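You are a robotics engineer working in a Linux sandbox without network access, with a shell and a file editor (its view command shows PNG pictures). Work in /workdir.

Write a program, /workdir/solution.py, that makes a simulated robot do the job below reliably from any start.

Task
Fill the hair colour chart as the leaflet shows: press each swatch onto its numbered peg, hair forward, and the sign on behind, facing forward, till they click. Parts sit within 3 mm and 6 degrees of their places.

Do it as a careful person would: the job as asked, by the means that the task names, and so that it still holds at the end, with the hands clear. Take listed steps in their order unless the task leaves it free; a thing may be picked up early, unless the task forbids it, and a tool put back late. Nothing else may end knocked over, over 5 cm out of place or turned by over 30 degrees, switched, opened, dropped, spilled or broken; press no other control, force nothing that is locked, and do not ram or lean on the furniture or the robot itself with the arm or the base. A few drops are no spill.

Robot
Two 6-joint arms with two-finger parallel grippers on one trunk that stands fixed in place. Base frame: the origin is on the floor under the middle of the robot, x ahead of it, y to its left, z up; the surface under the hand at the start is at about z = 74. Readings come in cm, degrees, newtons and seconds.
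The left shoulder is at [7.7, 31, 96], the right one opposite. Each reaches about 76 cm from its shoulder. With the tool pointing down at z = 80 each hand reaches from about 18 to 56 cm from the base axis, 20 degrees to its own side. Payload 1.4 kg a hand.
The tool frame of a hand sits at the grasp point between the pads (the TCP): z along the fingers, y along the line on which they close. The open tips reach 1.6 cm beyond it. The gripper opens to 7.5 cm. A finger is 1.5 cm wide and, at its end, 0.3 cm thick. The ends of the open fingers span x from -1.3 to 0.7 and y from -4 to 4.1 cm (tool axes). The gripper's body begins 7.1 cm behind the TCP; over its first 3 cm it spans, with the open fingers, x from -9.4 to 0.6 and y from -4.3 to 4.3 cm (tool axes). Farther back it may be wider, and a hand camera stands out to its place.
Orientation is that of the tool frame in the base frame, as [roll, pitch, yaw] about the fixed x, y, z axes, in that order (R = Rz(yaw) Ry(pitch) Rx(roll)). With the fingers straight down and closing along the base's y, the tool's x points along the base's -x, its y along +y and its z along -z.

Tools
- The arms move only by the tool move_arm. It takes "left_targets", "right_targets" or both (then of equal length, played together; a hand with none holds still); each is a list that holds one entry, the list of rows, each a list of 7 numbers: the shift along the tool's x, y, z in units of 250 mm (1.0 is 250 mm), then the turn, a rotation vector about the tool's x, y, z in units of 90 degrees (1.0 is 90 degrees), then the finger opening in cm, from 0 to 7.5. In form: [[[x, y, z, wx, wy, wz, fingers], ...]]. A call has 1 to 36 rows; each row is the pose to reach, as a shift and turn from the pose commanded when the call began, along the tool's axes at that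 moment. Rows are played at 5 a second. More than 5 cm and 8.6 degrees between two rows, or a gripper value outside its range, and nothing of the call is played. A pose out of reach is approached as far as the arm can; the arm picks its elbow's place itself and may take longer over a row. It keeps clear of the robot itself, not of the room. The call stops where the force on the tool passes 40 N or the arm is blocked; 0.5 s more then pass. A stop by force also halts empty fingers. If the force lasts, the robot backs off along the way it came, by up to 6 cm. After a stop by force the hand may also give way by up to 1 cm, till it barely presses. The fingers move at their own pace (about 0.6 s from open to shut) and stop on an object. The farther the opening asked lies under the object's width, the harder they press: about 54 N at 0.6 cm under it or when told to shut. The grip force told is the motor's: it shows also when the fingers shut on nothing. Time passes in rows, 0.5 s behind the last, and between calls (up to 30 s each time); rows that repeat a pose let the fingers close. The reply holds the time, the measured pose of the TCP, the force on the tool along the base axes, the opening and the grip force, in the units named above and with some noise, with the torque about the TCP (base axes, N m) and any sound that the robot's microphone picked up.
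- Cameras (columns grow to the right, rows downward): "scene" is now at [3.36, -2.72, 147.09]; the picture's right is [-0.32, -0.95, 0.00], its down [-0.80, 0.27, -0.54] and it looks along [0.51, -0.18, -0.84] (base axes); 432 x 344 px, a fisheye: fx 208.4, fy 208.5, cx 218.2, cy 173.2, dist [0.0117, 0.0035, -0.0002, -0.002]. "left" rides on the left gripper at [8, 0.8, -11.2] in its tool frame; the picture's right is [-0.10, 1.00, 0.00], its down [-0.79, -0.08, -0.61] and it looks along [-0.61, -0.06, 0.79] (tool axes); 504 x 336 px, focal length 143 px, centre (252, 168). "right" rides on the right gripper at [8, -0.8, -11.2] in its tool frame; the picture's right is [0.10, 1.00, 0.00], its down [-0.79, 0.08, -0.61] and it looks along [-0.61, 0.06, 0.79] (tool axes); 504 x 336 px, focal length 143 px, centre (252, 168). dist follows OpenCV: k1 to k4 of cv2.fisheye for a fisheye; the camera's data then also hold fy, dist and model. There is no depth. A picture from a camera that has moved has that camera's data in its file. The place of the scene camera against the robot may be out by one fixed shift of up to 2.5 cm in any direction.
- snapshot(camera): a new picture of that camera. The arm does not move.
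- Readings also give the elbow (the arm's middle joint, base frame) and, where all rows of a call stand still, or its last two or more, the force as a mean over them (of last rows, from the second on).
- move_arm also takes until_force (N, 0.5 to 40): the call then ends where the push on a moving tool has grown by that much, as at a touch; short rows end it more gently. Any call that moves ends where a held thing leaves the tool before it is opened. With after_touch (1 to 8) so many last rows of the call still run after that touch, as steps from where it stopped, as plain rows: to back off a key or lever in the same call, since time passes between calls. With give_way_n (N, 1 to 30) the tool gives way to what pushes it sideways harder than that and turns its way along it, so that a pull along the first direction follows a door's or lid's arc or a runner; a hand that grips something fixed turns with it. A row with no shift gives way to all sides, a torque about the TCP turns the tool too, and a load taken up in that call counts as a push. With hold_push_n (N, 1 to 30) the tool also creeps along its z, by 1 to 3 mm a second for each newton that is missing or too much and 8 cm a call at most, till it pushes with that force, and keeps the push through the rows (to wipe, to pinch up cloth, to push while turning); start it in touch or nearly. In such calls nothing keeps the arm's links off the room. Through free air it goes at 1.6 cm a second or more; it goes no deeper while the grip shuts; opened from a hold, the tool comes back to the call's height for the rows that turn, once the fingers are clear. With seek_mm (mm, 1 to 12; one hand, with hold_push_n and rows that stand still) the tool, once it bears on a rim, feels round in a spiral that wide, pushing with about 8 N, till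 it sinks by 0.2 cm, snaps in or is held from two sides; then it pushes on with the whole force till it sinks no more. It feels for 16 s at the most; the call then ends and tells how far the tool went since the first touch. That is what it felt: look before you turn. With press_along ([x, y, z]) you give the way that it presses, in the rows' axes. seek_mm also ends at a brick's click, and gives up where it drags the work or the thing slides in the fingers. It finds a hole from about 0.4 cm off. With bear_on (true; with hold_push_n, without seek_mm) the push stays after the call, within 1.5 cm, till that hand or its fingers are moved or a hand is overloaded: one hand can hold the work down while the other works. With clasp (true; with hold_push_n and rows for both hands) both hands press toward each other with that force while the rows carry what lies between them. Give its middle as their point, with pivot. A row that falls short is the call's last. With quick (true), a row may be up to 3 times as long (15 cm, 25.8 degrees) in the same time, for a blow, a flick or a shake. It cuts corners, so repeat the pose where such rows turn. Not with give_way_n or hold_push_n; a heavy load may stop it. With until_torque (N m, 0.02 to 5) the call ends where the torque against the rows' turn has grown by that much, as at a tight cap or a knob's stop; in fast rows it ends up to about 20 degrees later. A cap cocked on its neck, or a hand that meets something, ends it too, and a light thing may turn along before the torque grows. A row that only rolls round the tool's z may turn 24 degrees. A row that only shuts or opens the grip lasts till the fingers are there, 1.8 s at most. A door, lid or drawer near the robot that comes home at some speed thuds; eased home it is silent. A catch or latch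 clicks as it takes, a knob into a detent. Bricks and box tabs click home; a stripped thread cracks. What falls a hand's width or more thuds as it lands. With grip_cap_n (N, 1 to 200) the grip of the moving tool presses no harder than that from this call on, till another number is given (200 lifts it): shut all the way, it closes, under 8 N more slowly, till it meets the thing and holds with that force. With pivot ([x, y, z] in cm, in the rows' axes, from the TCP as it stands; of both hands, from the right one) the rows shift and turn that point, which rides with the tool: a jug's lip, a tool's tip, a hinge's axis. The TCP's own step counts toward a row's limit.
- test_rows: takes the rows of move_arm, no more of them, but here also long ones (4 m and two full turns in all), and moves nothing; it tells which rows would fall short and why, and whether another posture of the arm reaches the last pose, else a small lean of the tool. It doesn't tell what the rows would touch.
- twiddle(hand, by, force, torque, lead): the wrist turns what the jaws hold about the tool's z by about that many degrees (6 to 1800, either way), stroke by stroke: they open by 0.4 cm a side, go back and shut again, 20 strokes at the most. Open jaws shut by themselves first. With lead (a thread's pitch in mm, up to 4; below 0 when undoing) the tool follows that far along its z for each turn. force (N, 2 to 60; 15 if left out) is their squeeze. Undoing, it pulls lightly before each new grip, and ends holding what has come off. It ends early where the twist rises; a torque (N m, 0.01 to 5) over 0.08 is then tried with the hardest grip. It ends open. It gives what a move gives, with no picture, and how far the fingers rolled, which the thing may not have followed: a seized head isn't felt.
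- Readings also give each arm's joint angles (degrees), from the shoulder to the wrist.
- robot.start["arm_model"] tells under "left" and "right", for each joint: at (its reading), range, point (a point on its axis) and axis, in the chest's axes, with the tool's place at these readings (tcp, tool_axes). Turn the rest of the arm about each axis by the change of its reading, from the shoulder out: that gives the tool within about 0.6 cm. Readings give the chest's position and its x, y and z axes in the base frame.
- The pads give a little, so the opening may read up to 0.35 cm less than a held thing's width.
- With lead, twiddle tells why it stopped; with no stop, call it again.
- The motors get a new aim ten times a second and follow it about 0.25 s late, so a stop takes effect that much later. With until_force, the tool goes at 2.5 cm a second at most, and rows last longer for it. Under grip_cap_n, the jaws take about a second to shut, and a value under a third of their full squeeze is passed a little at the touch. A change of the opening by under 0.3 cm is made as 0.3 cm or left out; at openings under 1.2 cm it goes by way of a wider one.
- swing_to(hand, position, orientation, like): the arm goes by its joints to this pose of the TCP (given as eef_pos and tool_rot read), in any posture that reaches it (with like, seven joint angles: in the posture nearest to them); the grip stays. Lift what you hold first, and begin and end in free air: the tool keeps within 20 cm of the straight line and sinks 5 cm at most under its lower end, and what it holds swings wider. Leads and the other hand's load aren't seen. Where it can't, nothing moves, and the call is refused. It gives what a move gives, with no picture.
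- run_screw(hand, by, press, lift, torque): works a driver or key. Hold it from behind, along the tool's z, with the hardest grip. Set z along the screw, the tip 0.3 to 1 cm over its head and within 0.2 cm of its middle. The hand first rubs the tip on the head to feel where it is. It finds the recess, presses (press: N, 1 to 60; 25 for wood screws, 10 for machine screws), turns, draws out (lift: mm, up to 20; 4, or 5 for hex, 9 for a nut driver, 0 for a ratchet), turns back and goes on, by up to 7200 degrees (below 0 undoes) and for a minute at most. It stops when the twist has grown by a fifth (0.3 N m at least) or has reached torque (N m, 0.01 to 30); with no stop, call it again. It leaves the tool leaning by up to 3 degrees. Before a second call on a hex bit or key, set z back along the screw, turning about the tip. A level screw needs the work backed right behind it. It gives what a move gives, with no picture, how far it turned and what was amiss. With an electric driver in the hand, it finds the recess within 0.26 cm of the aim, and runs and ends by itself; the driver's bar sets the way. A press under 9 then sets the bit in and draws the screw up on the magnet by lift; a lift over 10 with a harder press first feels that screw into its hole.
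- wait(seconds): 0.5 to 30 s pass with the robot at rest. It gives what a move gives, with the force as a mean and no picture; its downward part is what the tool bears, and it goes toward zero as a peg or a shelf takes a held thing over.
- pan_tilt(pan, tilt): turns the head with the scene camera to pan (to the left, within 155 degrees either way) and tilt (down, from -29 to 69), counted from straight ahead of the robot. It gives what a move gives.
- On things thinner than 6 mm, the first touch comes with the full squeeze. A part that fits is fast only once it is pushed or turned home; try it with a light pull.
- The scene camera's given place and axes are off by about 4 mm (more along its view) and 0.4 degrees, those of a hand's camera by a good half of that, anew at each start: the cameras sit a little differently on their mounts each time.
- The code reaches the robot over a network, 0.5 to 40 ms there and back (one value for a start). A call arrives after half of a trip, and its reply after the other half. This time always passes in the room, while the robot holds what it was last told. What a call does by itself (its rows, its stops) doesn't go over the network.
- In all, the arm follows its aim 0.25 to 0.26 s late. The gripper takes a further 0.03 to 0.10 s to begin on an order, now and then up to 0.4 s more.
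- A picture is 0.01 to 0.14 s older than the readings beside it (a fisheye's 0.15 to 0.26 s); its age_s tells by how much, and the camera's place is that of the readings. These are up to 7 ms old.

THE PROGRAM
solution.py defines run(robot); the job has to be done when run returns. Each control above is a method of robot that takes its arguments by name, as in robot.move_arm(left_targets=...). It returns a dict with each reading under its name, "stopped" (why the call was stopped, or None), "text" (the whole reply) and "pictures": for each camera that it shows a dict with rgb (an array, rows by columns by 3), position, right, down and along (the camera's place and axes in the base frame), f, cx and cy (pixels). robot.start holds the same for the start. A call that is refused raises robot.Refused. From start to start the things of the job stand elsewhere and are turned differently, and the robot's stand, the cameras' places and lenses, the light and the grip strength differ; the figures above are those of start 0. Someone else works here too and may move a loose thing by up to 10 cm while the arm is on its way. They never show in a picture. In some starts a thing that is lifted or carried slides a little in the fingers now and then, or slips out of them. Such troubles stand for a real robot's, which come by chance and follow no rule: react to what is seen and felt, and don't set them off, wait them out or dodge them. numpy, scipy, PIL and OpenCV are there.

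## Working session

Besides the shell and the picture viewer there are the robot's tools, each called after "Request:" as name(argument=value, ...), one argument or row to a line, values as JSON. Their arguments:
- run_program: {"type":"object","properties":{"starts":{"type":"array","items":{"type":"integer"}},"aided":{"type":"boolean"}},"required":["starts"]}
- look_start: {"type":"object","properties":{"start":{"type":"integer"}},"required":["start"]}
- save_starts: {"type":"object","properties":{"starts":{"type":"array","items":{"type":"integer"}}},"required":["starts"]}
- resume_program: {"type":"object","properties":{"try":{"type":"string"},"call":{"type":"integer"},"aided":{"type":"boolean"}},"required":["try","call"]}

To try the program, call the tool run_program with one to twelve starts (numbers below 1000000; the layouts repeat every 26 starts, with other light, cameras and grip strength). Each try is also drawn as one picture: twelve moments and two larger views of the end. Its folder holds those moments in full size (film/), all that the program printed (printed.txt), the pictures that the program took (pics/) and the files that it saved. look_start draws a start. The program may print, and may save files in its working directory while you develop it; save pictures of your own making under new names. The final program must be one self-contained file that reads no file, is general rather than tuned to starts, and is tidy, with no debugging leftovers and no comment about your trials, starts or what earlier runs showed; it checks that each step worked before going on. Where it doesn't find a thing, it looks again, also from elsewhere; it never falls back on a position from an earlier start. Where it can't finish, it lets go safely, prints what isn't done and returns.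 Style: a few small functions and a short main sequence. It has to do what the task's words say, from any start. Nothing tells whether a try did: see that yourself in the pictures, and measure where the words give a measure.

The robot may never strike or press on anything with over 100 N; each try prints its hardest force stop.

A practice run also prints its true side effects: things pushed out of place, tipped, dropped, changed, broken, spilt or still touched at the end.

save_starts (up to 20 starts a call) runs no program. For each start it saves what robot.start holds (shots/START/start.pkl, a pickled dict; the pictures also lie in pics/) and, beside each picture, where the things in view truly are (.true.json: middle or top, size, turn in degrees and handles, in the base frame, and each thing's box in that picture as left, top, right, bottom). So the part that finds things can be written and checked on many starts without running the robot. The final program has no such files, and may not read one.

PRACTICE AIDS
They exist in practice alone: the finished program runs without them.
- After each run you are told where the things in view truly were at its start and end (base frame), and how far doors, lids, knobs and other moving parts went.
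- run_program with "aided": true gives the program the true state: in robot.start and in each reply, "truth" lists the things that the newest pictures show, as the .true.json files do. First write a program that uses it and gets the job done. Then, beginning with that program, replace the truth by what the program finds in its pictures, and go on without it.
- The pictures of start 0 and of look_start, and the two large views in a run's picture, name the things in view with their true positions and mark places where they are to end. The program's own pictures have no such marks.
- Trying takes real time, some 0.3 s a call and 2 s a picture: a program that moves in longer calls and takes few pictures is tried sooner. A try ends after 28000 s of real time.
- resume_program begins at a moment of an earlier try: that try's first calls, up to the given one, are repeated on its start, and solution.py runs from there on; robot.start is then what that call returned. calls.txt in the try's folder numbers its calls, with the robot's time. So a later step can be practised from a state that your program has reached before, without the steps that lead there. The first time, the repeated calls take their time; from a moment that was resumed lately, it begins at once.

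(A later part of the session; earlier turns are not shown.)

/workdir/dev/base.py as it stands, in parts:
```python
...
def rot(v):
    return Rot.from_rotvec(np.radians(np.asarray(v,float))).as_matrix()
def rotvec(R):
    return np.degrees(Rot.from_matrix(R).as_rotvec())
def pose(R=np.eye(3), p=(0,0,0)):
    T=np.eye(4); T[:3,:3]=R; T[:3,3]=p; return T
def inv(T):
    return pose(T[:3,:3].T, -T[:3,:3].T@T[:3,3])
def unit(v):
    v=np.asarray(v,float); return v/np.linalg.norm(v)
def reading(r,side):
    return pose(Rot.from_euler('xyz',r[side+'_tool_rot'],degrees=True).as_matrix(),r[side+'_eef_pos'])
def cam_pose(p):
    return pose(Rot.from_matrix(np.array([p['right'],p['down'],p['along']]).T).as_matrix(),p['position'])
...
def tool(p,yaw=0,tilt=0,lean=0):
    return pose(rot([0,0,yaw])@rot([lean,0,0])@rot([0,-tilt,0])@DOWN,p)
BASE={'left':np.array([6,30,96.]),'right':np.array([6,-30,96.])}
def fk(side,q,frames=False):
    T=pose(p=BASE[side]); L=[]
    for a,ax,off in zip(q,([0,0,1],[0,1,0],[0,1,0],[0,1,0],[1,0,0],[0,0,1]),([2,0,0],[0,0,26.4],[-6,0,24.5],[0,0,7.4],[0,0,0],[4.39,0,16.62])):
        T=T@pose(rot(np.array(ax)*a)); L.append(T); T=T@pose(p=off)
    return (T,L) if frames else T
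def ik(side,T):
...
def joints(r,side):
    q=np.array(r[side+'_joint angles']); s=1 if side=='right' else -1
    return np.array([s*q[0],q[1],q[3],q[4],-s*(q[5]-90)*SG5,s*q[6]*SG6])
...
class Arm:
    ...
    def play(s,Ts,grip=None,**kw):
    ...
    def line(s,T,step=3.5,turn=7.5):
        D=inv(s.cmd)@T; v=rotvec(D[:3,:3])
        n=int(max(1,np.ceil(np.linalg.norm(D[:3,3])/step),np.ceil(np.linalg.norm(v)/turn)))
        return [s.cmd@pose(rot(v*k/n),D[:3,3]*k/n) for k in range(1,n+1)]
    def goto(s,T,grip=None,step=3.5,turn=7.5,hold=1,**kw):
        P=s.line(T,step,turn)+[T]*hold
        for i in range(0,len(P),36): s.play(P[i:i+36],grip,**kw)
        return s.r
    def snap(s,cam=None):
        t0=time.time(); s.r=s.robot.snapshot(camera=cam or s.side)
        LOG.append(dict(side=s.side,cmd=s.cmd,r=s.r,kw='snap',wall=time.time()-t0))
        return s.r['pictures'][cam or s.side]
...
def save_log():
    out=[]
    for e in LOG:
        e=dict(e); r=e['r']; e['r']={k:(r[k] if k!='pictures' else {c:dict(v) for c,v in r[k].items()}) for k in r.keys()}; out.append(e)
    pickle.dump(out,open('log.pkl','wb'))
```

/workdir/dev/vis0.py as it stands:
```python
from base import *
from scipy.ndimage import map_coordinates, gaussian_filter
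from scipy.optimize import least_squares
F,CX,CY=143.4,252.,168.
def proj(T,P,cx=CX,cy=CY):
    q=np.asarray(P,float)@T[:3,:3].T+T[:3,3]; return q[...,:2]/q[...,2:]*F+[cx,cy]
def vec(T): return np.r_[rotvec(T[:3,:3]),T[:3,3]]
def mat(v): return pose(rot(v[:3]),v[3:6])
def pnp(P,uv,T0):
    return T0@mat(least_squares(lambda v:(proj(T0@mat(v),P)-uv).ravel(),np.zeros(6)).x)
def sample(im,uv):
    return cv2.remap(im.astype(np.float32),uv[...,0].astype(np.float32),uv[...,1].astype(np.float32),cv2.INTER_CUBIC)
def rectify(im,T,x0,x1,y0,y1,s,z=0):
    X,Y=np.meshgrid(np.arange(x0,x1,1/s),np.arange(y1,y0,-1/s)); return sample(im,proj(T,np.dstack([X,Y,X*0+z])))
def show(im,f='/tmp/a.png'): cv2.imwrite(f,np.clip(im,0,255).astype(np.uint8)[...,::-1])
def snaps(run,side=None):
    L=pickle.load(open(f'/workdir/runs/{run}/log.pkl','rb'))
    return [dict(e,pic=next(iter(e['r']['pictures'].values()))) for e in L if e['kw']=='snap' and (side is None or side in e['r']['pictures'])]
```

View /tmp/a.png

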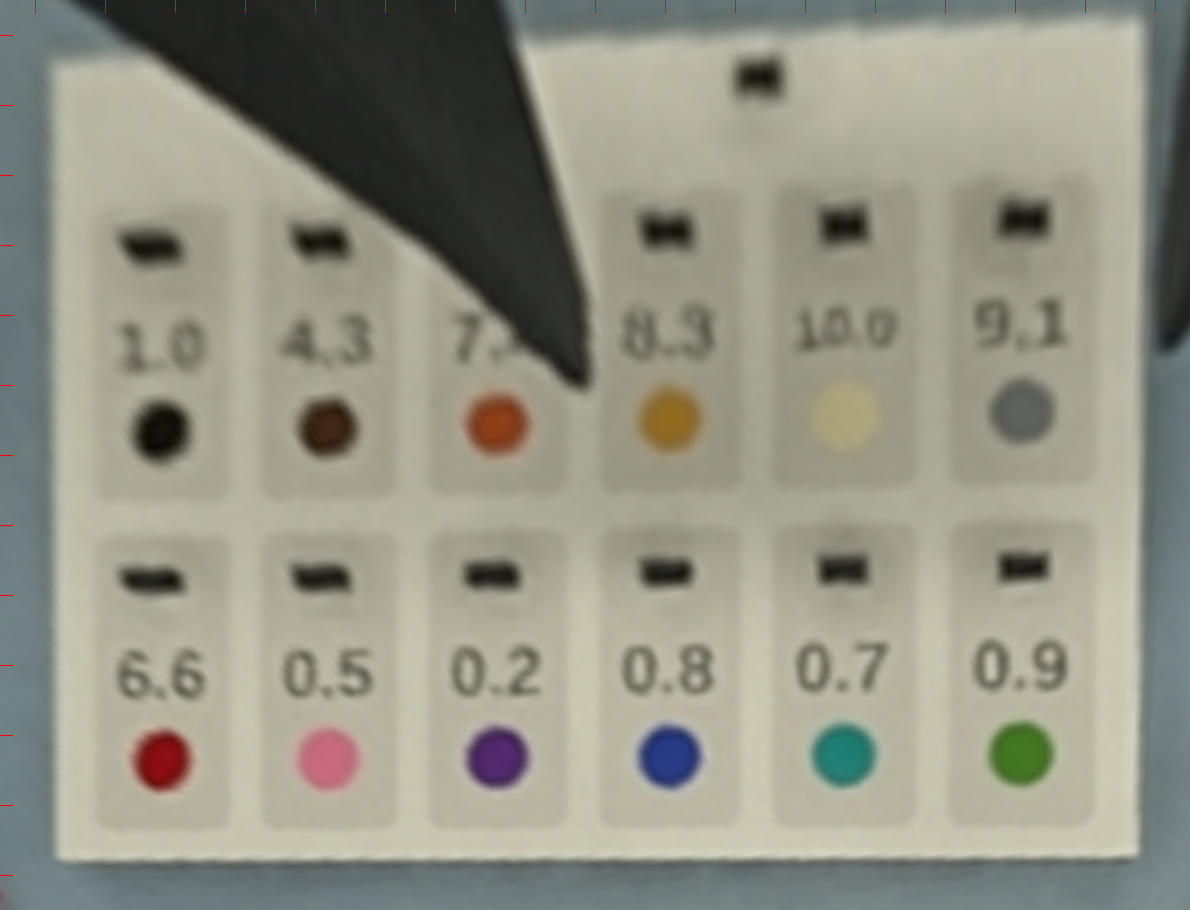

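```bash
cd /workdir/dev; cat > vis1.py <<'E'
from vis0 import *
def seg(a,b,n):
    a,b=np.array(a,float),np.array(b,float); t=((np.arange(n)+.5)/n)[:,None]
    return np.hstack([a+t*(b-a),np.tile(unit(b-a),(n,1))])
def rect(cx,cy,w,h,z,nx,ny,m=0):
    x0,x1,y0,y1=cx-w/2,cx+w/2,cy-h/2,cy+h/2
    return np.vstack([seg([x0+m,y0,z],[x1-m,y0,z],nx),seg([x1,y0+m,z],[x1,y1-m,z],ny),seg([x1-m,y1,z],[x0+m,y1,z],nx),seg([x0,y1-m,z],[x0,y0+m,z],ny)])
def circle(cx,cy,r,n):
    a=np.arange(n)*2*np.pi/n; return np.c_[cx+r*np.cos(a),cy+r*np.sin(a),0*a,-np.sin(a),np.cos(a),0*a]
def box_edges(c,size,eye,n=(3,2,1),m=0.2):
    """silhouette edges, counter-clockwise seen from the eye"""
    c=np.array(c,float); h=np.array(size)/2; out=[]
    vis={(a,s):s*(eye[a]-c[a])>h[a] for a in range(3) for s in(-1,1)}
    for (a,s),v in vis.items():
        if not v: continue
        for b in range(3):
            if b==a: continue
            for t in(-1,1):
                if vis[b,t]: continue
                k=3-a-b; N=np.eye(3)[a]*s; O=np.eye(3)[b]*t; D=np.cross(N,O)
                mid=c+N*h[a]+O*h[b]; l=max(h[k]-m,.01)
                out.append(seg(mid-D*l,mid+D*l,n[k]))
    return np.vstack(out)
def normals(T,E,cx=CX,cy=CY):
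    u=proj(T,E[:,:3],cx,cy); d=proj(T,E[:,:3]+1e-3*E[:,3:6],cx,cy)-u; d/=np.linalg.norm(d,axis=1,keepdims=True)
    return u,np.c_[-d[:,1],d[:,0]]   # outward for ccw edges
def measure(g,u,n,pol,R):
    t=np.arange(-R-1,R+1.01,.5); tn=np.c_[n[:,1],-n[:,0]]
    pr=sum(sample(g,u[:,None]+t[None,:,None]*n[:,None]+k*tn[:,None]) for k in(-.7,0,.7))/3
    d=(pr[:,2:]-pr[:,:-2])*pol[:,None]; t=t[1:-1]
    k=1+np.argmax((d*np.exp(-.5*(t/R)**2))[:,1:-1],1); i=np.arange(len(k))
    for _ in range(2): k=np.clip(k+(d[i,k+1]>d[i,k])*1-(d[i,k-1]>np.maximum(d[i,k],d[i,k+1]))*1,1,len(t)-2)
    a,b,c=d[i,k-1],d[i,k],d[i,k+1]
    return t[k]+.5*np.clip((a-c)/(2*np.minimum(a-2*b+c,-1e-6)),-1,1),b*(b>=a)*(b>=c)
G0=dict(pitch=4.9,dot0=-8.7,dot1=0.4,r=.9,fy0=-6.6,fy1=2.5,fw=3.9,fh=8.2,py0=-3.9,py1=5.2,py2=9.4,sx=4.8,pw=1.4,pd=.7,ph=.6,th=1.6)
def board_edges(G,eye):
    """rows: point, tangent, polarity (outside minus inside), kind"""
    out=[]
    def add(E,pol,kind): out.append(np.c_[E,np.full(len(E),pol),np.full(len(E),kind)])
    add(rect(0,0,31,23,0,30,22,.5),-1,0)
    for row in(0,1):
        for i in range(6):
            x=(i-2.5)*G['pitch']
            if (row,i)!=(1,4): add(circle(x,G[f'dot{row}'],G['r'],12),1,1)
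            add(rect(x,G[f'fy{row}'],G['fw'],G['fh'],0,3,6,.6),1,2)
    for x,y in [((i-2.5)*G['pitch'],G[f'py{r}']) for r in(0,1) for i in range(6)]+[(-G['sx'],G['py2']),(G['sx'],G['py2'])]:
        c=np.array([x,y,.3]); e=box_edges([0,0,0],[1.4,.7,.6],eye-c)
        e[:,:3]*=np.array([G['pw'],G['pd'],G['ph']])/[1.4,.7,.6]; e[:,:3]+=[x,y,G['ph']/2]
        add(e,1,3)
    return np.vstack(out)
def grip_mask(rgb):
    g=gaussian_filter(rgb.astype(float).mean(2),1); ref=np.median(g[290:330,225:270])
    m=cv2.morphologyEx((g<ref*1.35+22).astype(np.uint8),cv2.MORPH_OPEN,np.ones((3,3)))
    lab=cv2.connectedComponents(m)[1]
    m=(lab==lab[310,250]); m[:,:125]=0; m[:,385:]=0; m[:135]=0
    return cv2.dilate(m.astype(np.uint8),np.ones((7,7)))>0
def usable(T,E,u,mask):
    z=E[:,:3]@T[2,:3]+T[2,3]
    ok=(z>3)&(u[:,0]>4)&(u[:,0]<499)&(u[:,1]>4)&(u[:,1]<331)
    ui=np.clip(np.round(u),0,[503,335]).astype(int)
    return ok&~mask[ui[:,1],ui[:,0]]
def coarse(g,T,E,mask,span=8):
    gs=gaussian_filter(g,2); gy,gx=np.gradient(gs); gx[mask]=0; gy[mask]=0
    gx=np.pad(gx,1);gy=np.pad(gy,1)
    E=E[E[:,7]!=2][::2]; best=(-1e9,T)
    cand=np.array([(a,b,c) for a in np.arange(-span,span+.1,1) for b in np.arange(-span,span+.1,1) for c in(-4.5,-1.5,1.5,4.5)])
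    u,n=normals(T,E); q=E[:,:3]@T[:3,:3].T+T[:3,3]; k=q[:,2]>3; q,n,E=q[k],n[k],E[k]
    Rs=Rot.from_rotvec(np.radians(cand)).as_matrix(); Q=np.einsum('kij,nj->kni',Rs,q)
    U=np.clip(np.round(Q[...,:2]/np.maximum(Q[...,2:],.1)*F+[CX,CY])+1,0,[505,337]).astype(int)
    sc=np.clip((gx[U[...,1],U[...,0]]*n[:,0]+gy[U[...,1],U[...,0]]*n[:,1])*E[:,6],-6,6).sum(1)
    return pose(Rs[np.argmax(sc)])@T
def fit_board(rgb,T,G=G0,ranges=(8,6,4,3,2,2,1.5),first=True):
    g=gaussian_filter(rgb.astype(float)@[.4,.4,.2],.5); mask=grip_mask(rgb)
    if first: T=coarse(g,T,board_edges(G,inv(T)[:3,3]),mask)
    for R in ranges:
        eye=inv(T)[:3,3]; E=board_edges(G,eye); u,n=normals(T,E); ok=usable(T,E,u,mask)
        if R>3: ok&=E[:,7]!=2
        t,s=measure(g,u,n,E[:,6],R); ok&=s>np.where(E[:,7]==2,2,6)
        m=(u+t[:,None]*n)
        if ok.sum()<20: return None
        f=lambda v:((proj(mat(v)@T,E[ok,:3])-m[ok])*n[ok]).sum(1)
        r=least_squares(lambda v:np.r_[f(v),v[:3]*.1,v[3:]*.3],np.zeros(6),loss='cauchy',f_scale=R/4); T=mat(r.x)@T
    return dict(T=T,ok=ok,m=m,n=n,eye=eye,res=f(np.zeros(6)),E=E,g=g,mask=mask)
def draw(rgb,pts,s=3,col=(255,0,0)):
    im=cv2.resize(rgb,None,fx=s,fy=s,interpolation=cv2.INTER_CUBIC)
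    for p in pts:
        if np.all(np.abs(p)<2000): cv2.circle(im,tuple(np.round((p+.5)*s-.5).astype(int).tolist()),1,col,-1)
    return im
E
cat > ex2.py <<'E'
def run(robot):
    rng=np.random.default_rng(int(robot.start['left_eef_pos'][0]*100))
    b=[t for t in robot.start['truth'] if 'board' in t['name']][0]; print(b)
    A={s:Arm(robot,s) for s in('left','right')}
    for s,sg in(('left',1),('right',-1)): A[s].goto(tool([24,sg*48,96]))
    robot.pan_tilt(pan=0,tilt=55); A['left'].snap('scene')
    for s,sg in(('left',1),('right',-1)):
        a=A[s]
        for w in(7.5,5,2.8,0,7.5): a.goto(a.cmd,w,hold=5); a.snap()
        a.goto(tool([35,sg*25,90])); n=0
        while n<36:
            T=tool([rng.uniform(32,60),sg*rng.uniform(-12,36),rng.uniform(80.5,88)],rng.uniform(-130,130),rng.uniform(-10,35),rng.uniform(-10,10))
            q,m=ik(s,T); q0=ik(s,a.cmd)[0]
            if m<.3 or abs(q[3])>86 or abs(q[5])>114 or abs(q[4])>60 or np.abs(q-q0).max()>60: continue
            c=inv(T@pose(rot([0,-37.6,0]),[8,0,-11.2]))@np.r_[b['centre'],1]
            if c[2]<8 or abs(c[1]/c[2])>1.2 or not -.25<c[0]/c[2]<.9 or (T@[8,0,-11.2,1])[2]<83: continue
            k=int(np.ceil(np.abs(q-q0).max()/4.5))+1
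            P=[fk(s,q0+(q-q0)*i/k) for i in range(1,k+1)]
            if min(p[2,3] for p in P)<80: continue
            try: a.play(P+[T]*3)
            except robot.Refused as e: continue
            a.snap(); n+=1
        a.goto(pose(p=[0,0,6])@a.cmd); q0=ik(s,a.cmd)[0]; q=ik(s,tool([24,sg*48,96]))[0]
        a.play([fk(s,q0+(q-q0)*i/36) for i in range(1,37)])
    save_log()
E
cat base.py ex2.py > ../solution.py
cat > /tmp/t.py <<'E'
import sys; sys.path.insert(0,'/workdir/dev')
from vis1 import *
P=snaps('005_start2','right')
B=pose(rot([0,0,-90]),[50.9,-0.9,75.6]); ims=[]
for i in (0,1,2,3,4,6):
    p=P[i]['pic']; f=fit_board(p['rgb'],inv(cam_pose(p))@B); E=B@inv(f['T'])
    print(i,f['ok'].sum(),np.median(np.abs(f['res'])),E[:3,3]-p['position'],rotvec(E[:3,:3]@cam_pose(p)[:3,:3].T))
    ims.append(draw(p['rgb'],proj(f['T'],f['E'][f['ok'],:3]))[:700,400:])
show(ims[1][::-1,::-1])
E
python3 /tmp/t.py
```

```text
0 549 0.42103592055076455 [ 0.19 -0.07 -0.49] [-1.01 -1.49  1.67]
1 457 0.4152491880519822 [-0.23  0.22 -0.4 ] [-1.88 -2.56  1.39]
2 470 0.47481622269432294 [ 0.05  0.01 -0.08] [-1.95 -1.37  1.17]
3 445 0.39289337997615686 [ 0.03  0.2  -0.34] [-1.63 -1.54  2.06]
4 387 0.3441375507151263 [ 0.1   0.26 -0.31] [-1.58 -1.3   2.25]
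6 220 0.561053268973668 [-0.47  0.2  -0.14] [-1.99 -0.27  2.06]
```

View /tmp/a.png

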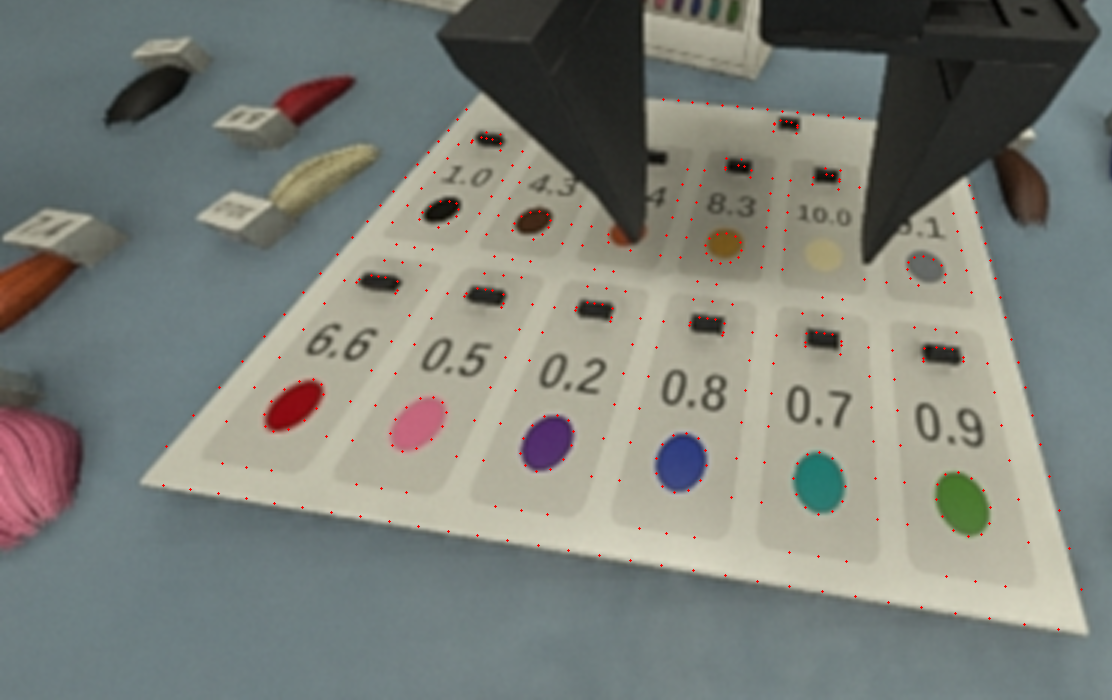

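Request:
run_program(
  starts=[16,23],
  aided=true,
)

```text
start 16: the program ran to its end; ended at 283 s after 174 calls; force stops 0; side effects: none; picture: runs/006_start16/film.png
truly, at the start (base frame, cm): colour chart board middle [37.8, -5.4, 75.1], turned -178.0 degrees; rose pink hair swatch middle [39.0, 14.8, 74.9], turned -84.0 degrees; copper hair swatch middle [35.3, 23.3, 74.9], turned -66.0 degrees; teal hair swatch middle [35.4, 34.9, 74.9], turned -93.0 degrees; platinum hair swatch middle [49.8, 17.2, 74.9], turned -132.0 degrees; cherry red hair swatch middle [50.0, 25.3, 74.9], turned -61.0 degrees; black hair swatch middle [59.8, 38.4, 74.9], turned 55.0 degrees; moss green hair swatch middle [44.7, -21.6, 74.9], turned -86.0 degrees; golden hair swatch middle [45.1, -27.4, 74.9], turned -79.0 degrees; violet hair swatch middle [46.1, -36.8, 74.9], turned -60.0 degrees; chestnut hair swatch middle [63.0, -18.5, 74.9], turned -115.0 degrees; ink blue hair swatch middle [57.1, -29.6, 74.9], turned -82.0 degrees; slate grey hair swatch middle [57.8, -35.7, 74.9], turned -83.0 degrees; hair colour sign middle [71.8, -21.8, 77.4], turned -84.0 degrees
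truly, at the end (base frame, cm): colour chart board middle [37.8, -5.4, 75.1], turned -178.0 degrees; rose pink hair swatch middle [39.0, 14.8, 74.9], turned -84.0 degrees; copper hair swatch middle [35.3, 23.3, 74.9], turned -66.0 degrees; teal hair swatch middle [35.4, 34.9, 74.9], turned -93.0 degrees; platinum hair swatch middle [49.8, 17.2, 74.9], turned -132.0 degrees; cherry red hair swatch middle [50.0, 25.3, 74.9], turned -61.0 degrees; black hair swatch middle [59.8, 38.4, 74.9], turned 55.0 degrees; moss green hair swatch middle [44.7, -21.6, 74.9], turned -86.0 degrees; golden hair swatch middle [45.1, -27.4, 74.9], turned -79.0 degrees; violet hair swatch middle [46.1, -36.8, 74.9], turned -60.0 degrees; chestnut hair swatch middle [63.0, -18.5, 74.9], turned -115.0 degrees; ink blue hair swatch middle [57.1, -29.6, 74.9], turned -82.0 degrees; slate grey hair swatch middle [57.8, -35.7, 74.9], turned -83.0 degrees; hair colour sign middle [71.8, -21.8, 77.4], turned -84.0 degrees
{'name': 'colour chart board', 'centre': [37.8, -5.4, 75.1], 'size': [31.0, 23.0, 2.2], 'yaw': -178.0, 'tilt': 0, 'foot_top_z': [74.0, 76.2]}

start 23: the program ran to its end; ended at 277 s after 174 calls; force stops 0; side effects: none; picture: runs/006_start23/film.png
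truly, at the start (base frame, cm): colour chart board middle [44.8, 13.3, 75.1], turned -7.0 degrees; rose pink hair swatch middle [41.7, 31.3, 74.9], turned -71.0 degrees; copper hair swatch middle [44.7, 37.4, 74.9], turned -86.0 degrees; teal hair swatch middle [40.0, 45.3, 74.9], turned -79.0 degrees; platinum hair swatch middle [58.9, 31.6, 74.9], turned -115.0 degrees; cherry red hair swatch middle [56.3, 38.5, 74.9], turned -83.0 degrees; black hair swatch middle [62.6, 46.2, 74.9], turned -110.0 degrees; moss green hair swatch middle [48.4, -7.0, 74.9], turned 177.0 degrees; golden hair swatch middle [37.2, -18.2, 74.9], turned -90.0 degrees; violet hair swatch middle [46.6, -16.7, 74.9], turned -113.0 degrees; chestnut hair swatch middle [61.9, -12.7, 74.9], turned -97.0 degrees; ink blue hair swatch middle [60.9, -17.9, 74.9], turned -85.0 degrees; slate grey hair swatch middle [49.0, -29.2, 74.9], turned 12.0 degrees; hair colour sign middle [71.9, -17.3, 77.4], turned -108.0 degrees
truly, at the end (base frame, cm): colour chart board middle [44.8, 13.3, 75.1], turned -7.0 degrees; rose pink hair swatch middle [41.7, 31.3, 74.9], turned -71.0 degrees; copper hair swatch middle [44.7, 37.4, 74.9], turned -86.0 degrees; teal hair swatch middle [40.0, 45.3, 74.9], turned -79.0 degrees; platinum hair swatch middle [58.9, 31.6, 74.9], turned -115.0 degrees; cherry red hair swatch middle [56.3, 38.5, 74.9], turned -83.0 degrees; black hair swatch middle [62.6, 46.2, 74.9], turned -110.0 degrees; moss green hair swatch middle [48.4, -7.0, 74.9], turned 177.0 degrees; golden hair swatch middle [37.2, -18.2, 74.9], turned -90.0 degrees; violet hair swatch middle [46.6, -16.7, 74.9], turned -113.0 degrees; chestnut hair swatch middle [61.9, -12.7, 74.9], turned -97.0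 degrees; ink blue hair swatch middle [60.9, -17.9, 74.9], turned -85.0 degrees; slate grey hair swatch middle [49.0, -29.2, 74.9], turned 12.0 degrees; hair colour sign middle [71.9, -17.3, 77.4], turned -108.0 degrees
{'name': 'colour chart board', 'centre': [44.8, 13.3, 75.1], 'size': [31.0, 23.0, 2.2], 'yaw': -7.0, 'tilt': 0, 'foot_top_z': [74.0, 76.2]}
```

```bash
cd /workdir/dev; cat > fitall.py <<'E'
from vis1 import *
import sys, json
from scipy.sparse import lil_matrix
RUNS={'006_start16':([37.8,-5.4],-178),'006_start23':([44.8,13.3],-7)}
G=dict(G0); V=[]
for run,(c,y) in RUNS.items():
    B=pose(rot([0,0,y]),[*c,75.6])
    for side in('left','right'):
        for e in snaps(run,side)[5:]:
            f=fit_board(e['pic']['rgb'],inv(cam_pose(e['pic']))@B,G)
            if f: V.append(dict(run=run,side=side,e=e,f=f,B=B))
keys=[k for k in G if k!='th']
for it in range(3):
    U=[v for v in V if v['f']['ok'].sum()>300 and np.median(np.abs(v['f']['res']))<.6]
    print(len(V),len(U),np.median([np.median(np.abs(v['f']['res'])) for v in U]))
    U=U[::2]
    # Schur-style: linearise
    def res(v,g,d):
        f=v['f']; E=board_edges(dict(G,**dict(zip(keys,g[:len(keys)]))),f['eye']); ok=f['ok']
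        return ((proj(mat(d)@f['T'],E[ok,:3],CX+g[-3],CY+g[-2])-f['m'][ok])*f['n'][ok]).sum(1)+g[-1]*E[ok,6]
    g0=np.r_[[G[k] for k in keys],0,0,0]; H=0;b=0
    for v in U:
        r=res(v,g0,np.zeros(6)); w=1/np.sqrt(1+(r/.5)**2)
        Jg=np.array([(res(v,g0+1e-4*e,np.zeros(6))-r)/1e-4 for e in np.eye(len(g0))]).T*w[:,None]
        Jp=np.array([(res(v,g0,1e-4*e)-r)/1e-4 for e in np.eye(6)]).T*w[:,None]
        Jg-=Jp@np.linalg.lstsq(Jp,Jg,rcond=None)[0]; H=H+Jg.T@Jg; b=b+Jg.T@(r*w)
    g=g0-np.linalg.solve(H,b); G.update(zip(keys,g)); print({k:round(float(x),3) for k,x in zip(keys+['cx','cy','bias'],g)})
    for v in V: v['f']=fit_board(v['e']['pic']['rgb'],v['f']['T'],G,(3,2,1.5),False) or v['f']
json.dump({k:float(v) for k,v in G.items()},open('G.json','w'))
E
time python3 fitall.py
```

```text
144 135 0.35663143278206166
{'pitch': 4.923, 'dot0': -8.669, 'dot1': 0.689, 'r': 0.906, 'fy0': -6.482, 'fy1': 2.861, 'fw': 4.043, 'fh': 8.407, 'py0': -3.699, 'py1': 5.648, 'py2': 9.799, 'sx': 4.96, 'pw': 1.366, 'pd': 0.623, 'ph': 0.629, 'cx': -0.44, 'cy': -0.597, 'bias': -0.127}
144 136 0.17308073525281886
{'pitch': 4.924, 'dot0': -8.655, 'dot1': 0.768, 'r': 0.908, 'fy0': -6.448, 'fy1': 2.967, 'fw': 4.069, 'fh': 8.47, 'py0': -3.636, 'py1': 5.796, 'py2': 9.913, 'sx': 5.014, 'pw': 1.362, 'pd': 0.58, 'ph': 0.643, 'cx': -0.393, 'cy': -0.19, 'bias': -0.12}
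144 136 0.1558530015479871
{'pitch': 4.924, 'dot0': -8.651, 'dot1': 0.785, 'r': 0.91, 'fy0': -6.44, 'fy1': 2.988, 'fw': 4.076, 'fh': 8.483, 'py0': -3.622, 'py1': 5.821, 'py2': 9.935, 'sx': 5.021, 'pw': 1.364, 'pd': 0.579, 'ph': 0.646, 'cx': -0.394, 'cy': -0.194, 'bias': -0.125}
real	0m55.556s
user	1m7.193s
sys	0m0.860s
```

```bash
cd /workdir/dev; sed -i 's/^F,CX,CY=.*/F,CX,CY=143.4,251.5,167.5/' vis0.py; sed -i "s/add(rect(0,0,31,23,0,30,22,.5),-1,0)/add(rect(0,0,G['W'],G['H'],0,30,22,.5),-1,0)/; s/^G0=.*/G0=dict(W=30.85,H=22.85,pitch=4.9,dot0=-8.6,dot1=0.8,r=.9,fy0=-6.4,fy1=3.0,fw=4.05,fh=8.44,py0=-3.6,py1=5.8,py2=9.9,sx=5.0,pw=1.36,pd=.58,ph=.64,th=1.6)/" vis1.py; sed -i "s/if k!='th'/if k not in('th','pitch')/; s/range(3):/range(2):/" fitall.py; cat >> fitall.py <<'E'
pickle.dump([dict(run=v['run'],side=v['side'],B=v['B'],T=v['f']['T'],n=v['f']['ok'].sum(),med=np.median(np.abs(v['f']['res'])),r={k:x for k,x in v['e']['r'].items() if k!='pictures'},cam=cam_pose(v['e']['pic']),cmd=v['e']['cmd']) for v in V],open('views.pkl','wb'))
for v in V[:14]+V[36:44]+V[72:80]:
    E=v['B']@inv(v['f']['T']); C=cam_pose(v['e']['pic']); print(v['side'][0],v['f']['ok'].sum(),ik(v['side'],v['e']['cmd'])[0].round(0),E[:3,3]-C[:3,3],rotvec(E[:3,:3]@C[:3,:3].T))
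E
time python3 fitall.py; python3 - <<'E'
from vis1 import *
for run in ('006_start16','006_start23'):
  for side in('left','right'):
    S=snaps(run,side); print(run,side,'cam',np.mean([vec(inv(reading(e['r'],side))@cam_pose(e['pic'])) for e in S[5:]],0),np.std([vec(inv(reading(e['r'],side))@cam_pose(e['pic'])) for e in S[5:]],0))
    D=np.array([joints(e['r'],side)-ik(side,e['cmd'])[0] for e in S[5:]]); print('  q-qcmd',D.mean(0),D.std(0),np.abs(D).max(0))
print(S[7]['r'].keys())
E
```

```text
144 138 0.14756856088524506
{'W': 30.839, 'H': 22.891, 'dot0': -8.606, 'dot1': 0.792, 'r': 0.904, 'fy0': -6.404, 'fy1': 2.988, 'fw': 4.056, 'fh': 8.448, 'py0': -3.598, 'py1': 5.806, 'py2': 9.903, 'sx': 4.999, 'pw': 1.359, 'pd': 0.577, 'ph': 0.64, 'cx': -0.006, 'cy': 0.131, 'bias': -0.122}
144 138 0.1535407487289916
{'W': 30.835, 'H': 22.904, 'dot0': -8.608, 'dot1': 0.791, 'r': 0.906, 'fy0': -6.406, 'fy1': 2.986, 'fw': 4.058, 'fh': 8.45, 'py0': -3.598, 'py1': 5.807, 'py2': 9.903, 'sx': 4.998, 'pw': 1.358, 'pd': 0.576, 'ph': 0.641, 'cx': -0.005, 'cy': 0.131, 'bias': -0.123}
l 543 [-40.  46.  64.  44.  12.  37.] [ 0.17  1.82 -0.49] [0.71 6.35 2.31]
l 455 [-28.  33.  93.  41.  -5.  19.] [0.09 0.87 0.2 ] [-0.99  5.46  2.74]
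l 555 [-45.  51.  61.  56.   7.  27.] [0.36 1.8  0.05] [1.54 5.74 3.23]
l 395 [-31.  20. 108.  59.  12.  78.] [ 0.    1.56 -0.17] [0.58 4.91 4.08]
l 248 [-37.  45.  71.  66.  19.  92.] [ 1.01 -0.08 -2.59] [-5.34  6.19  2.23]
l 423 [-26.  16. 128.  27.  20.  84.] [-0.1   1.55 -0.76] [-0.47  5.95  2.98]
l 455 [-31.  32.  97.  34.   7.  57.] [ 0.08  1.63 -0.49] [-0.36  5.87  2.84]
l 282 [-31.  20. 119.  30.  21.  80.] [0.89 0.05 0.05] [ 1.38  3.81 -0.56]
l 509 [ -9.  10. 119.  43.  30.  76.] [-0.44  0.61 -0.34] [-1.99  5.86  2.71]
l 396 [-37.  19. 110.  44.  12.  78.] [ 5.08  2.16 -0.56] [0.69 5.78 3.61]
l 515 [-53.  59.  53.  65.   2.  57.] [ 0.82  2.37 -0.51] [2.08 5.06 3.74]
l 553 [-13.  46.  65.  63.   8.  25.] [-0.05  0.47  0.5 ] [-1.86  5.3   3.26]
l 428 [-18.  59.  54.  69.  14.  54.] [-0.15  1.26  0.22] [-0.85  5.31  3.87]
l 429 [-24.  28. 101.  31.  -5.  10.] [0.03 0.83 0.19] [-1.67  5.38  2.57]
r 417 [ 19.  57.  58.  57.  -4. -44.] [ 0.04 -0.36  0.54] [-0.25  1.14 -1.77]
r 532 [ 44.  34.  90.  54.  -3. -73.] [ 0.26 -0.53  0.43] [-0.95  0.84 -1.79]
r 493 [ 31.  39.  90.  32. -17. -36.] [-0.03 -0.43  0.53] [-0.7   1.33 -1.34]
r 434 [ 48.  52.  53.  70.  -1. -36.] [ 0.24 -0.48  0.5 ] [-0.85  0.67 -1.71]
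r 513 [ 29.  28. 106.  32. -19. -67.] [ 0.03 -0.39  0.44] [-0.87  1.43 -1.41]
r 420 [ 29.  47.  65.  63.  12. -71.] [ 0.1  -0.1   0.47] [-0.19  0.87 -1.44]
r 462 [ 39.  50.  66.  53.  -6. -40.] [ 0.15 -0.58  0.52] [-0.77  0.96 -1.7 ]
r 560 [  7.  26. 105.  29. -29. -58.] [-0.15 -0.21  0.37] [ 0.12  1.9  -1.23]
l 435 [ -0.  32. 101.  41.   4. -25.] [-0.43 -0.14 -0.54] [ 1.35 -3.63 -1.14]
l 529 [-22.  60.  45.  82.  -2. -83.] [-0.92 -0.24 -0.36] [-0.04 -3.77 -1.1 ]
l 508 [-30.  32.  92.  50.  -4. -55.] [-0.48 -0.51 -0.43] [-0.2  -3.83 -0.73]
l 508 [-28.  23. 120.  25. -26. -78.] [-0.37 -0.48  0.17] [-0.24 -3.45 -0.93]
l 540 [-37.  20. 119.  21. -13. -24.] [-0.21 -0.76 -0.11] [-0.52 -3.78 -0.35]
l 458 [-24.  25. 110.  48.  -5. -51.] [-0.56 -0.45 -0.52] [-0.06 -3.97 -1.25]
l 494 [-34.  50.  68.  56. -13. -77.] [-0.54 -0.46 -0.14] [-0.51 -3.59 -0.72]
l 487 [-34.  50.  57.  73. -31. -77.] [-0.46 -0.47 -0.07] [-0.53 -3.37 -0.82]
real	0m43.223s
user	0m52.283s
sys	0m0.790s
Traceback (most recent call last):
  File "<stdin>", line 4, in <module>
  File "/workdir/dev/base.py", line 17, in reading
    return pose(Rot.from_euler('xyz',r[side+'_tool_rot'],degrees=True).as_matrix(),r[side+'_eef_pos'])
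                                     ~^^^^^^^^^^^^^^^^^^
KeyError: 'left_tool_rot'
```

```bash
cd /workdir/dev
cat > kfit.py <<'E'
from vis1 import *
V=pickle.load(open('views.pkl','rb'))
# nominal camera in tool
for run in ('006_start16','006_start23'):
  L=pickle.load(open(f'/workdir/runs/{run}/log.pkl','rb'))
  for side in('left','right'):
    pairs=[(a,b) for a,b in zip(L,L[1:]) if b['kw']=='snap' and side in b['r']['pictures']][5:]
    X=np.array([vec(inv(reading(a['r'],side))@cam_pose(b['r']['pictures'][side])) for a,b in pairs])
    D=np.array([joints(a['r'],side)-ik(side,a['cmd'])[0] for a,b in pairs])
    print(run,side,'cam',X.mean(0),X.std(0)); print('  q-qcmd',D.mean(0),D.std(0),np.abs(D).max(0))
    vs=[v for v in V if v['run']==run and v['side']==side]; assert len(vs)==36
    for v,(a,b),d in zip(vs,pairs,D): v['X']=mat(X.mean(0)); v['q']=ik(side,v['cam']@inv(v['X']))[0]; v['d']=d
def grav(side,q):
    T,L=fk(side,q,True); ax=[2,1,1,1,0,2]
    ms=[(1,1.5,[0,0,13]),(2,1.0,[-4,0,12]),(3,.47,[0,0,5]),(4,.4,[0,0,2]),(5,.75,[1.5,0,6])]
    return np.array([sum(m*np.cross((L[k]@np.r_[c,1])[:3]-L[j][:3,3],[0,0,-.098])@L[j][:3,ax[j]] for k,m,c in ms if k>=j) for j in range(6)])
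names=dict(off=6,sag=6,cam=6,board=4,back=6,gsign=6,scale=6,base=6,fric=6)
prior=dict(off=[3]*6,sag=[.01,.3,.3,1,1,1],cam=[.3]*3+[.3]*3,board=[.05,.05,.3,.5],back=[.5]*6,gsign=[.5]*6,scale=[.03]*6,base=[1,1,1,.3,.3,.3],fric=[1]*6)
def model(v,p):
    q=v['q']+p['off']+p['sag']*v['g']-p['back']*np.tanh(-v['d']/.2)+p['gsign']*np.tanh(v['g']/.1)+p['scale']*(v['q']-[0,40,80,50,0,0])+p['fric']*v['d']
    b=p['board']; B=pose(p=b[:3])@v['B']@pose(rot([0,0,b[3]])); S=pose(p=BASE[v['side']])
    return S@mat(p['base'])@inv(S)@fk(v['side'],q)@v['X']@mat(p['cam']),B@inv(v['T'])
def fit(vs,use):
    def unpack(x):
        p={k:np.zeros(n) for k,n in names.items()}; i=0
        for k in use: p[k]=x[i:i+names[k]]; i+=names[k]
        return p
    def res(x):
        p=unpack(x); R=[]
        for v in vs:
            A,B=model(v,p); R.append(np.r_[rotvec(B[:3,:3]@A[:3,:3].T),B[:3,3]-A[:3,3]])
        return np.array(R)
    pr=np.concatenate([prior[k] for k in use])
    x=least_squares(lambda x:np.r_[(res(x)/([.2]*3+[.07]*3)).ravel(),x/pr],np.zeros(len(pr)),loss='soft_l1',f_scale=2,max_nfev=15).x
    return unpack(x),res(x)
if __name__=='__main__':
 for run in ('006_start16','006_start23'):
  for side in('left','right'):
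    vs=[v for v in V if v['run']==run and v['side']==side and v['n']>300 and v['med']<.22]
    for v in vs: v['g']=grav(side,v['q'])
    print(run,side,len(vs))
    for use in (['off','cam','board'],['off','cam','board','sag'],['off','cam','board','sag','back'],['off','cam','board','sag','gsign'],['off','cam','board','sag','scale'],['off','cam','board','sag','base'],list(names)):
        p,R=fit(vs,use); print('  ',use[3:],1.48*np.median(np.abs(R),0))
    print('     ',p)
E
time python3 kfit.py
```

```text
006_start16 left cam [-28.45 -31.32  91.69   8.02   0.77 -11.13] [0.04 0.04 0.03 0.02 0.05 0.02]
  q-qcmd [ 0.01  0.03  0.08 -0.   -0.16 -0.06] [0.31 0.87 0.72 0.58 0.45 0.44] [0.58 1.35 1.74 1.13 0.84 0.71]
006_start16 right cam [-30.61 -27.66  81.05   7.98  -0.78 -11.15] [0.04 0.04 0.03 0.02 0.02 0.01]
  q-qcmd [-0.01  0.02  0.14 -0.06  0.01 -0.05] [0.27 0.82 0.7  0.55 0.47 0.37] [0.58 1.22 1.65 1.08 0.77 0.7 ]
006_start23 left cam [-28.49 -31.35  91.76   7.97   0.81 -11.14] [0.04 0.04 0.04 0.04 0.02 0.02]
  q-qcmd [ 0.04  0.03  0.17  0.07  0.02 -0.05] [0.24 0.81 0.72 0.58 0.5  0.34] [0.45 1.55 1.78 1.69 0.8  0.93]
006_start23 right cam [-30.59 -27.76  81.06   7.97  -0.77 -11.16] [0.05 0.04 0.02 0.02 0.02 0.02]
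  q-qcmd [ 0.09  0.02  0.05  0.03 -0.07  0.11] [0.22 0.87 0.87 0.57 0.46 0.49] [0.47 1.61 2.02 1.37 0.72 0.8 ]
006_start16 left 30
   [] [0.22 0.2  0.24 0.06 0.2  0.1 ]
   ['sag'] [0.13 0.14 0.22 0.05 0.13 0.11]
   ['sag', 'back'] [0.14 0.1  0.15 0.05 0.07 0.09]
   ['sag', 'gsign'] [0.14 0.16 0.23 0.05 0.12 0.12]
   ['sag', 'scale'] [0.12 0.13 0.19 0.05 0.1  0.11]
   ['sag', 'base'] [0.12 0.14 0.21 0.06 0.11 0.05]
   ['board', 'back', 'gsign', 'scale', 'base', 'fric'] [0.13 0.09 0.11 0.07 0.05 0.09]
      {'off': array([ 0.63,  0.13,  0.11,  1.31,  3.01, -1.55]), 'sag': array([-0.  ,  0.08,  0.32,  0.29,  0.02, -0.02]), 'cam': array([ 0.2 ,  0.63, -0.93, -0.37, -0.23, -0.14]), 'board': array([ 0.  , -0.01, -0.63,  0.46]), 'back': array([ 0.18, -0.  , -0.13, -0.02,  0.12, -0.01]), 'gsign': array([ 0.  ,  0.11,  0.09,  0.23,  0.1 , -0.15]), 'scale': array([-0.  , -0.02, -0.01,  0.01,  0.  , -0.  ]), 'base': array([ 0.15, -0.27,  0.61,  1.42,  0.25,  0.63]), 'fric': array([ 0.  ,  0.1 ,  0.23,  0.17, -0.16,  0.09])}
006_start16 right 36
   [] [0.2  0.11 0.2  0.06 0.13 0.06]
   ['sag'] [0.18 0.13 0.2  0.04 0.11 0.05]
   ['sag', 'back'] [0.21 0.08 0.04 0.02 0.05 0.04]
   ['sag', 'gsign'] [0.17 0.12 0.21 0.04 0.11 0.05]
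   ['sag', 'scale'] [0.18 0.1  0.14 0.03 0.1  0.05]
   ['sag', 'base'] [0.09 0.06 0.18 0.04 0.1  0.03]
   ['board', 'back', 'gsign', 'scale', 'base', 'fric'] [0.05 0.05 0.05 0.01 0.03 0.02]
      {'off': array([-0.17, -0.53,  0.08,  1.05,  0.09,  1.58]), 'sag': array([0.  , 0.06, 0.06, 0.01, 0.01, 0.02]), 'cam': array([-0.27,  0.07,  0.14, -0.25,  0.08, -0.25]), 'board': array([-0.01, -0.  ,  0.01, -0.26]), 'back': array([0.28, 0.03, 0.02, 0.01, 0.09, 0.02]), 'gsign': array([ 0.  , -0.01,  0.  ,  0.1 ,  0.06,  0.04]), 'scale': array([-0.  ,  0.  ,  0.  , -0.  , -0.01, -0.  ]), 'base': array([-0.04, -0.63, -0.02,  0.42,  0.11, -0.01]), 'fric': array([-0.35,  0.04,  0.01,  0.05, -0.06, -0.01])}
006_start23 left 36
   [] [0.27 0.1  0.24 0.06 0.09 0.06]
   ['sag'] [0.16 0.14 0.25 0.05 0.09 0.07]
   ['sag', 'back'] [0.15 0.13 0.06 0.03 0.05 0.07]
   ['sag', 'gsign'] [0.17 0.13 0.23 0.05 0.09 0.07]
   ['sag', 'scale'] [0.19 0.12 0.21 0.05 0.07 0.05]
   ['sag', 'base'] [0.07 0.06 0.24 0.05 0.09 0.02]
   ['board', 'back', 'gsign', 'scale', 'base', 'fric'] [0.05 0.04 0.04 0.02 0.04 0.03]
      {'off': array([-0.48, -0.22, -0.12, -2.78, -1.37,  0.78]), 'sag': array([ 0.  ,  0.09, -0.06,  0.05,  0.08,  0.03]), 'cam': array([-0.07,  0.1 ,  0.12, -0.04,  0.01,  0.36]), 'board': array([-0.01, -0.  ,  0.03, -0.35]), 'back': array([ 0.19, -0.  , -0.01,  0.01,  0.02, -0.01]), 'gsign': array([ 0.  , -0.04, -0.02,  0.03,  0.1 ,  0.1 ]), 'scale': array([-0.  , -0.01, -0.01, -0.01, -0.01, -0.  ]), 'base': array([-0.42, -0.98, -0.25, -1.44,  0.01, -0.03]), 'fric': array([-0.08,  0.04,  0.05,  0.02,  0.05,  0.2 ])}
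006_start23 right 2
   [] [0.03 0.05 0.28 0.01 0.02 0.01]
   ['sag'] [0.02 0.02 0.27 0.01 0.02 0.  ]
   ['sag', 'back'] [0.   0.04 0.13 0.01 0.01 0.01]
   ['sag', 'gsign'] [0.03 0.03 0.23 0.01 0.02 0.01]
   ['sag', 'scale'] [0.04 0.04 0.07 0.01 0.03 0.01]
   ['sag', 'base'] [0.02 0.02 0.27 0.01 0.02 0.  ]
   ['board', 'back', 'gsign', 'scale', 'base', 'fric'] [0.02 0.32 0.1  0.   0.   0.  ]
      {'off': array([ 0.62,  0.01,  0.05,  0.65,  0.77, -0.33]), 'sag': array([-0.  , -0.05,  0.01,  0.01,  0.08,  0.02]), 'cam': array([ 0.1 ,  0.11,  0.05, -0.06,  0.07, -0.1 ]), 'board': array([-0.  ,  0.  , -0.12, -0.34]), 'back': array([ 0.28,  0.  , -0.01,  0.05, -0.04, -0.08]), 'gsign': array([0.  , 0.  , 0.01, 0.05, 0.22, 0.08]), 'scale': array([-0.01, -0.  , -0.  , -0.  , -0.03,  0.  ]), 'base': array([-0.53, -0.06,  0.41,  0.05, -0.04,  0.12]), 'fric': array([ 0.22,  0.  , -0.01,  0.01, -0.01,  0.15])}
real	0m44.916s
user	0m48.732s
sys	0m0.083s
```

```bash
cd /workdir/dev; cat > /tmp/t.py <<'E'
import sys; sys.path.insert(0,'/workdir/dev')
from vis1 import *
from kfit import grav
import matplotlib; matplotlib.use('Agg'); import matplotlib.pyplot as plt
def jac(side,q):
    T,L=fk(side,q,True); A=[l[:3,a] for l,a in zip(L,[2,1,1,1,0,2])]
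    return np.array([np.r_[np.cross(a,T[:3,3]-l[:3,3])/100,a] for a,l in zip(A,L)]).T
fig,ax=plt.subplots(3,6,figsize=(18,9))
for run in ('006_start16','006_start23'):
  L=pickle.load(open(f'/workdir/runs/{run}/log.pkl','rb'))
  for side in('left','right'):
    M=[e for e in L if e['kw']!='snap' and e['side']==side][6:-2]
    q=np.array([ik(side,reading(e['r'],side))[0] for e in M]); c=np.array([ik(side,e['cmd'])[0] for e in M])
    tau=np.array([jac(side,a).T@np.r_[e['r'][side+'_force'],e['r'][side+'_torque']] for a,e in zip(q,M)])
    g=np.array([grav(side,a) for a in q])
    print(run,side,[np.polyfit(np.radians(q-c)[:,j],tau[:,j],1).round(2).tolist() for j in range(6)])
    for j in range(6):
        ax[0,j].plot((q-c)[:,j],tau[:,j],'.'); ax[1,j].plot(np.diff(c[:,j]),(q-c)[1:,j],'.'); ax[2,j].plot(g[:,j],(q-c)[:,j],'.')
plt.tight_layout(); plt.savefig('/tmp/a.png',dpi=80)
E
python3 /tmp/t.py
```

```text
006_start16 left cam [-28.45 -31.32  91.69   8.02   0.77 -11.13] [0.04 0.04 0.03 0.02 0.05 0.02]
  q-qcmd [ 0.01  0.03  0.08 -0.   -0.16 -0.06] [0.31 0.87 0.72 0.58 0.45 0.44] [0.58 1.35 1.74 1.13 0.84 0.71]
006_start16 right cam [-30.61 -27.66  81.05   7.98  -0.78 -11.15] [0.04 0.04 0.03 0.02 0.02 0.01]
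  q-qcmd [-0.01  0.02  0.14 -0.06  0.01 -0.05] [0.27 0.82 0.7  0.55 0.47 0.37] [0.58 1.22 1.65 1.08 0.77 0.7 ]
006_start23 left cam [-28.49 -31.35  91.76   7.97   0.81 -11.14] [0.04 0.04 0.04 0.04 0.02 0.02]
  q-qcmd [ 0.04  0.03  0.17  0.07  0.02 -0.05] [0.24 0.81 0.72 0.58 0.5  0.34] [0.45 1.55 1.78 1.69 0.8  0.93]
006_start23 right cam [-30.59 -27.76  81.06   7.97  -0.77 -11.16] [0.05 0.04 0.02 0.02 0.02 0.02]
  q-qcmd [ 0.09  0.02  0.05  0.03 -0.07  0.11] [0.22 0.87 0.87 0.57 0.46 0.49] [0.47 1.61 2.02 1.37 0.72 0.8 ]Traceback (most recent call last):
  File "/tmp/t.py", line 4, in <module>
    import matplotlib; matplotlib.use('Agg'); import matplotlib.pyplot as plt
    ^^^^^^^^^^^^^^^^^
ModuleNotFoundError: No module named 'matplotlib'
```

```bash
cd /workdir/dev; cat > plot.py <<'E'
import numpy as np, cv2
COL=[(200,0,0),(0,0,220),(0,150,0),(0,140,220),(160,0,160),(0,0,0)]
class Fig:
    def __init__(s,r,c,w=260,h=220): s.r,s.c,s.w,s.h=r,c,w,h; s.d={}
    def plot(s,i,j,x,y,line=False): s.d.setdefault((i,j),[]).append((np.asarray(x,float),np.asarray(y,float),line))
    def save(s,f='/tmp/a.png'):
        im=np.full((s.r*s.h,s.c*s.w,3),255,np.uint8)
        for (i,j),L in s.d.items():
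            X=np.concatenate([l[0] for l in L]);Y=np.concatenate([l[1] for l in L]); x0,x1,y0,y1=X.min(),X.max()+1e-9,Y.min(),Y.max()+1e-9
            P=lambda x,y:(int(j*s.w+10+(x-x0)/(x1-x0)*(s.w-20)),int(i*s.h+s.h-20-(y-y0)/(y1-y0)*(s.h-30)))
            cv2.rectangle(im,P(x0,y0),P(x1,y1),(180,)*3)
            if x0<0<x1: cv2.line(im,P(0,y0),P(0,y1),(200,)*3)
            if y0<0<y1: cv2.line(im,P(x0,0),P(x1,0),(200,)*3)
            for k,(x,y,ln) in enumerate(L):
                for a,b in zip(x,y): cv2.circle(im,P(a,b),2,COL[k%6],-1)
                if ln: cv2.polylines(im,[np.array([P(a,b) for a,b in zip(x,y)])],False,COL[k%6])
            cv2.putText(im,f'x {x0:.3g}..{x1:.3g} y {y0:.3g}..{y1:.3g}',(j*s.w+8,i*s.h+s.h-5),0,.38,(0,0,0))
        cv2.imwrite(f,im)
E
cat >> base.py <<'E'
def jac(side,q):
    T,L=fk(side,q,True); A=[l[:3,a] for l,a in zip(L,[2,1,1,1,0,2])]
    return np.array([np.r_[np.cross(a,T[:3,3]-l[:3,3])/100,a] for a,l in zip(A,L)]).T
def grav(side,q):
    T,L=fk(side,q,True); ax=[2,1,1,1,0,2]
    ms=[(1,1.5,[0,0,13]),(2,1.0,[-4,0,12]),(3,.47,[0,0,5]),(4,.4,[0,0,2]),(5,.75,[1.5,0,6])]
    return np.array([sum(m*np.cross((L[k]@np.r_[c,1])[:3]-L[j][:3,3],[0,0,-.098])@L[j][:3,ax[j]] for k,m,c in ms if k>=j) for j in range(6)])
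E
sed -i '/^from kfit/d; s/^import matplotlib.*/from plot import Fig/; s/^fig,ax=.*/fg=Fig(3,6)/; s/^plt.tight.*/fg.save()/; s/ax\[\([0-9]\),j\].plot(/fg.plot(\1,j,/g; s/,'"'.'"')/)/g' /tmp/t.py; python3 /tmp/t.py
```

```text
006_start16 left [[17.81, 0.04], [-14.7, 0.12], [57.73, 0.02], [-28.36, 0.14], [-2.02, -0.02], [6.93, -0.01]]
006_start16 right [[9.33, -0.06], [-20.6, 0.11], [68.97, -0.1], [-46.69, 0.08], [-0.43, 0.02], [6.95, -0.01]]
006_start23 left [[12.62, -0.02], [-16.99, 0.1], [50.59, -0.04], [-25.49, 0.14], [0.62, 0.01], [10.0, -0.01]]
006_start23 right [[36.79, -0.04], [-16.39, 0.19], [35.37, 0.11], [-24.28, 0.13], [-0.04, -0.02], [1.13, 0.02]]
```

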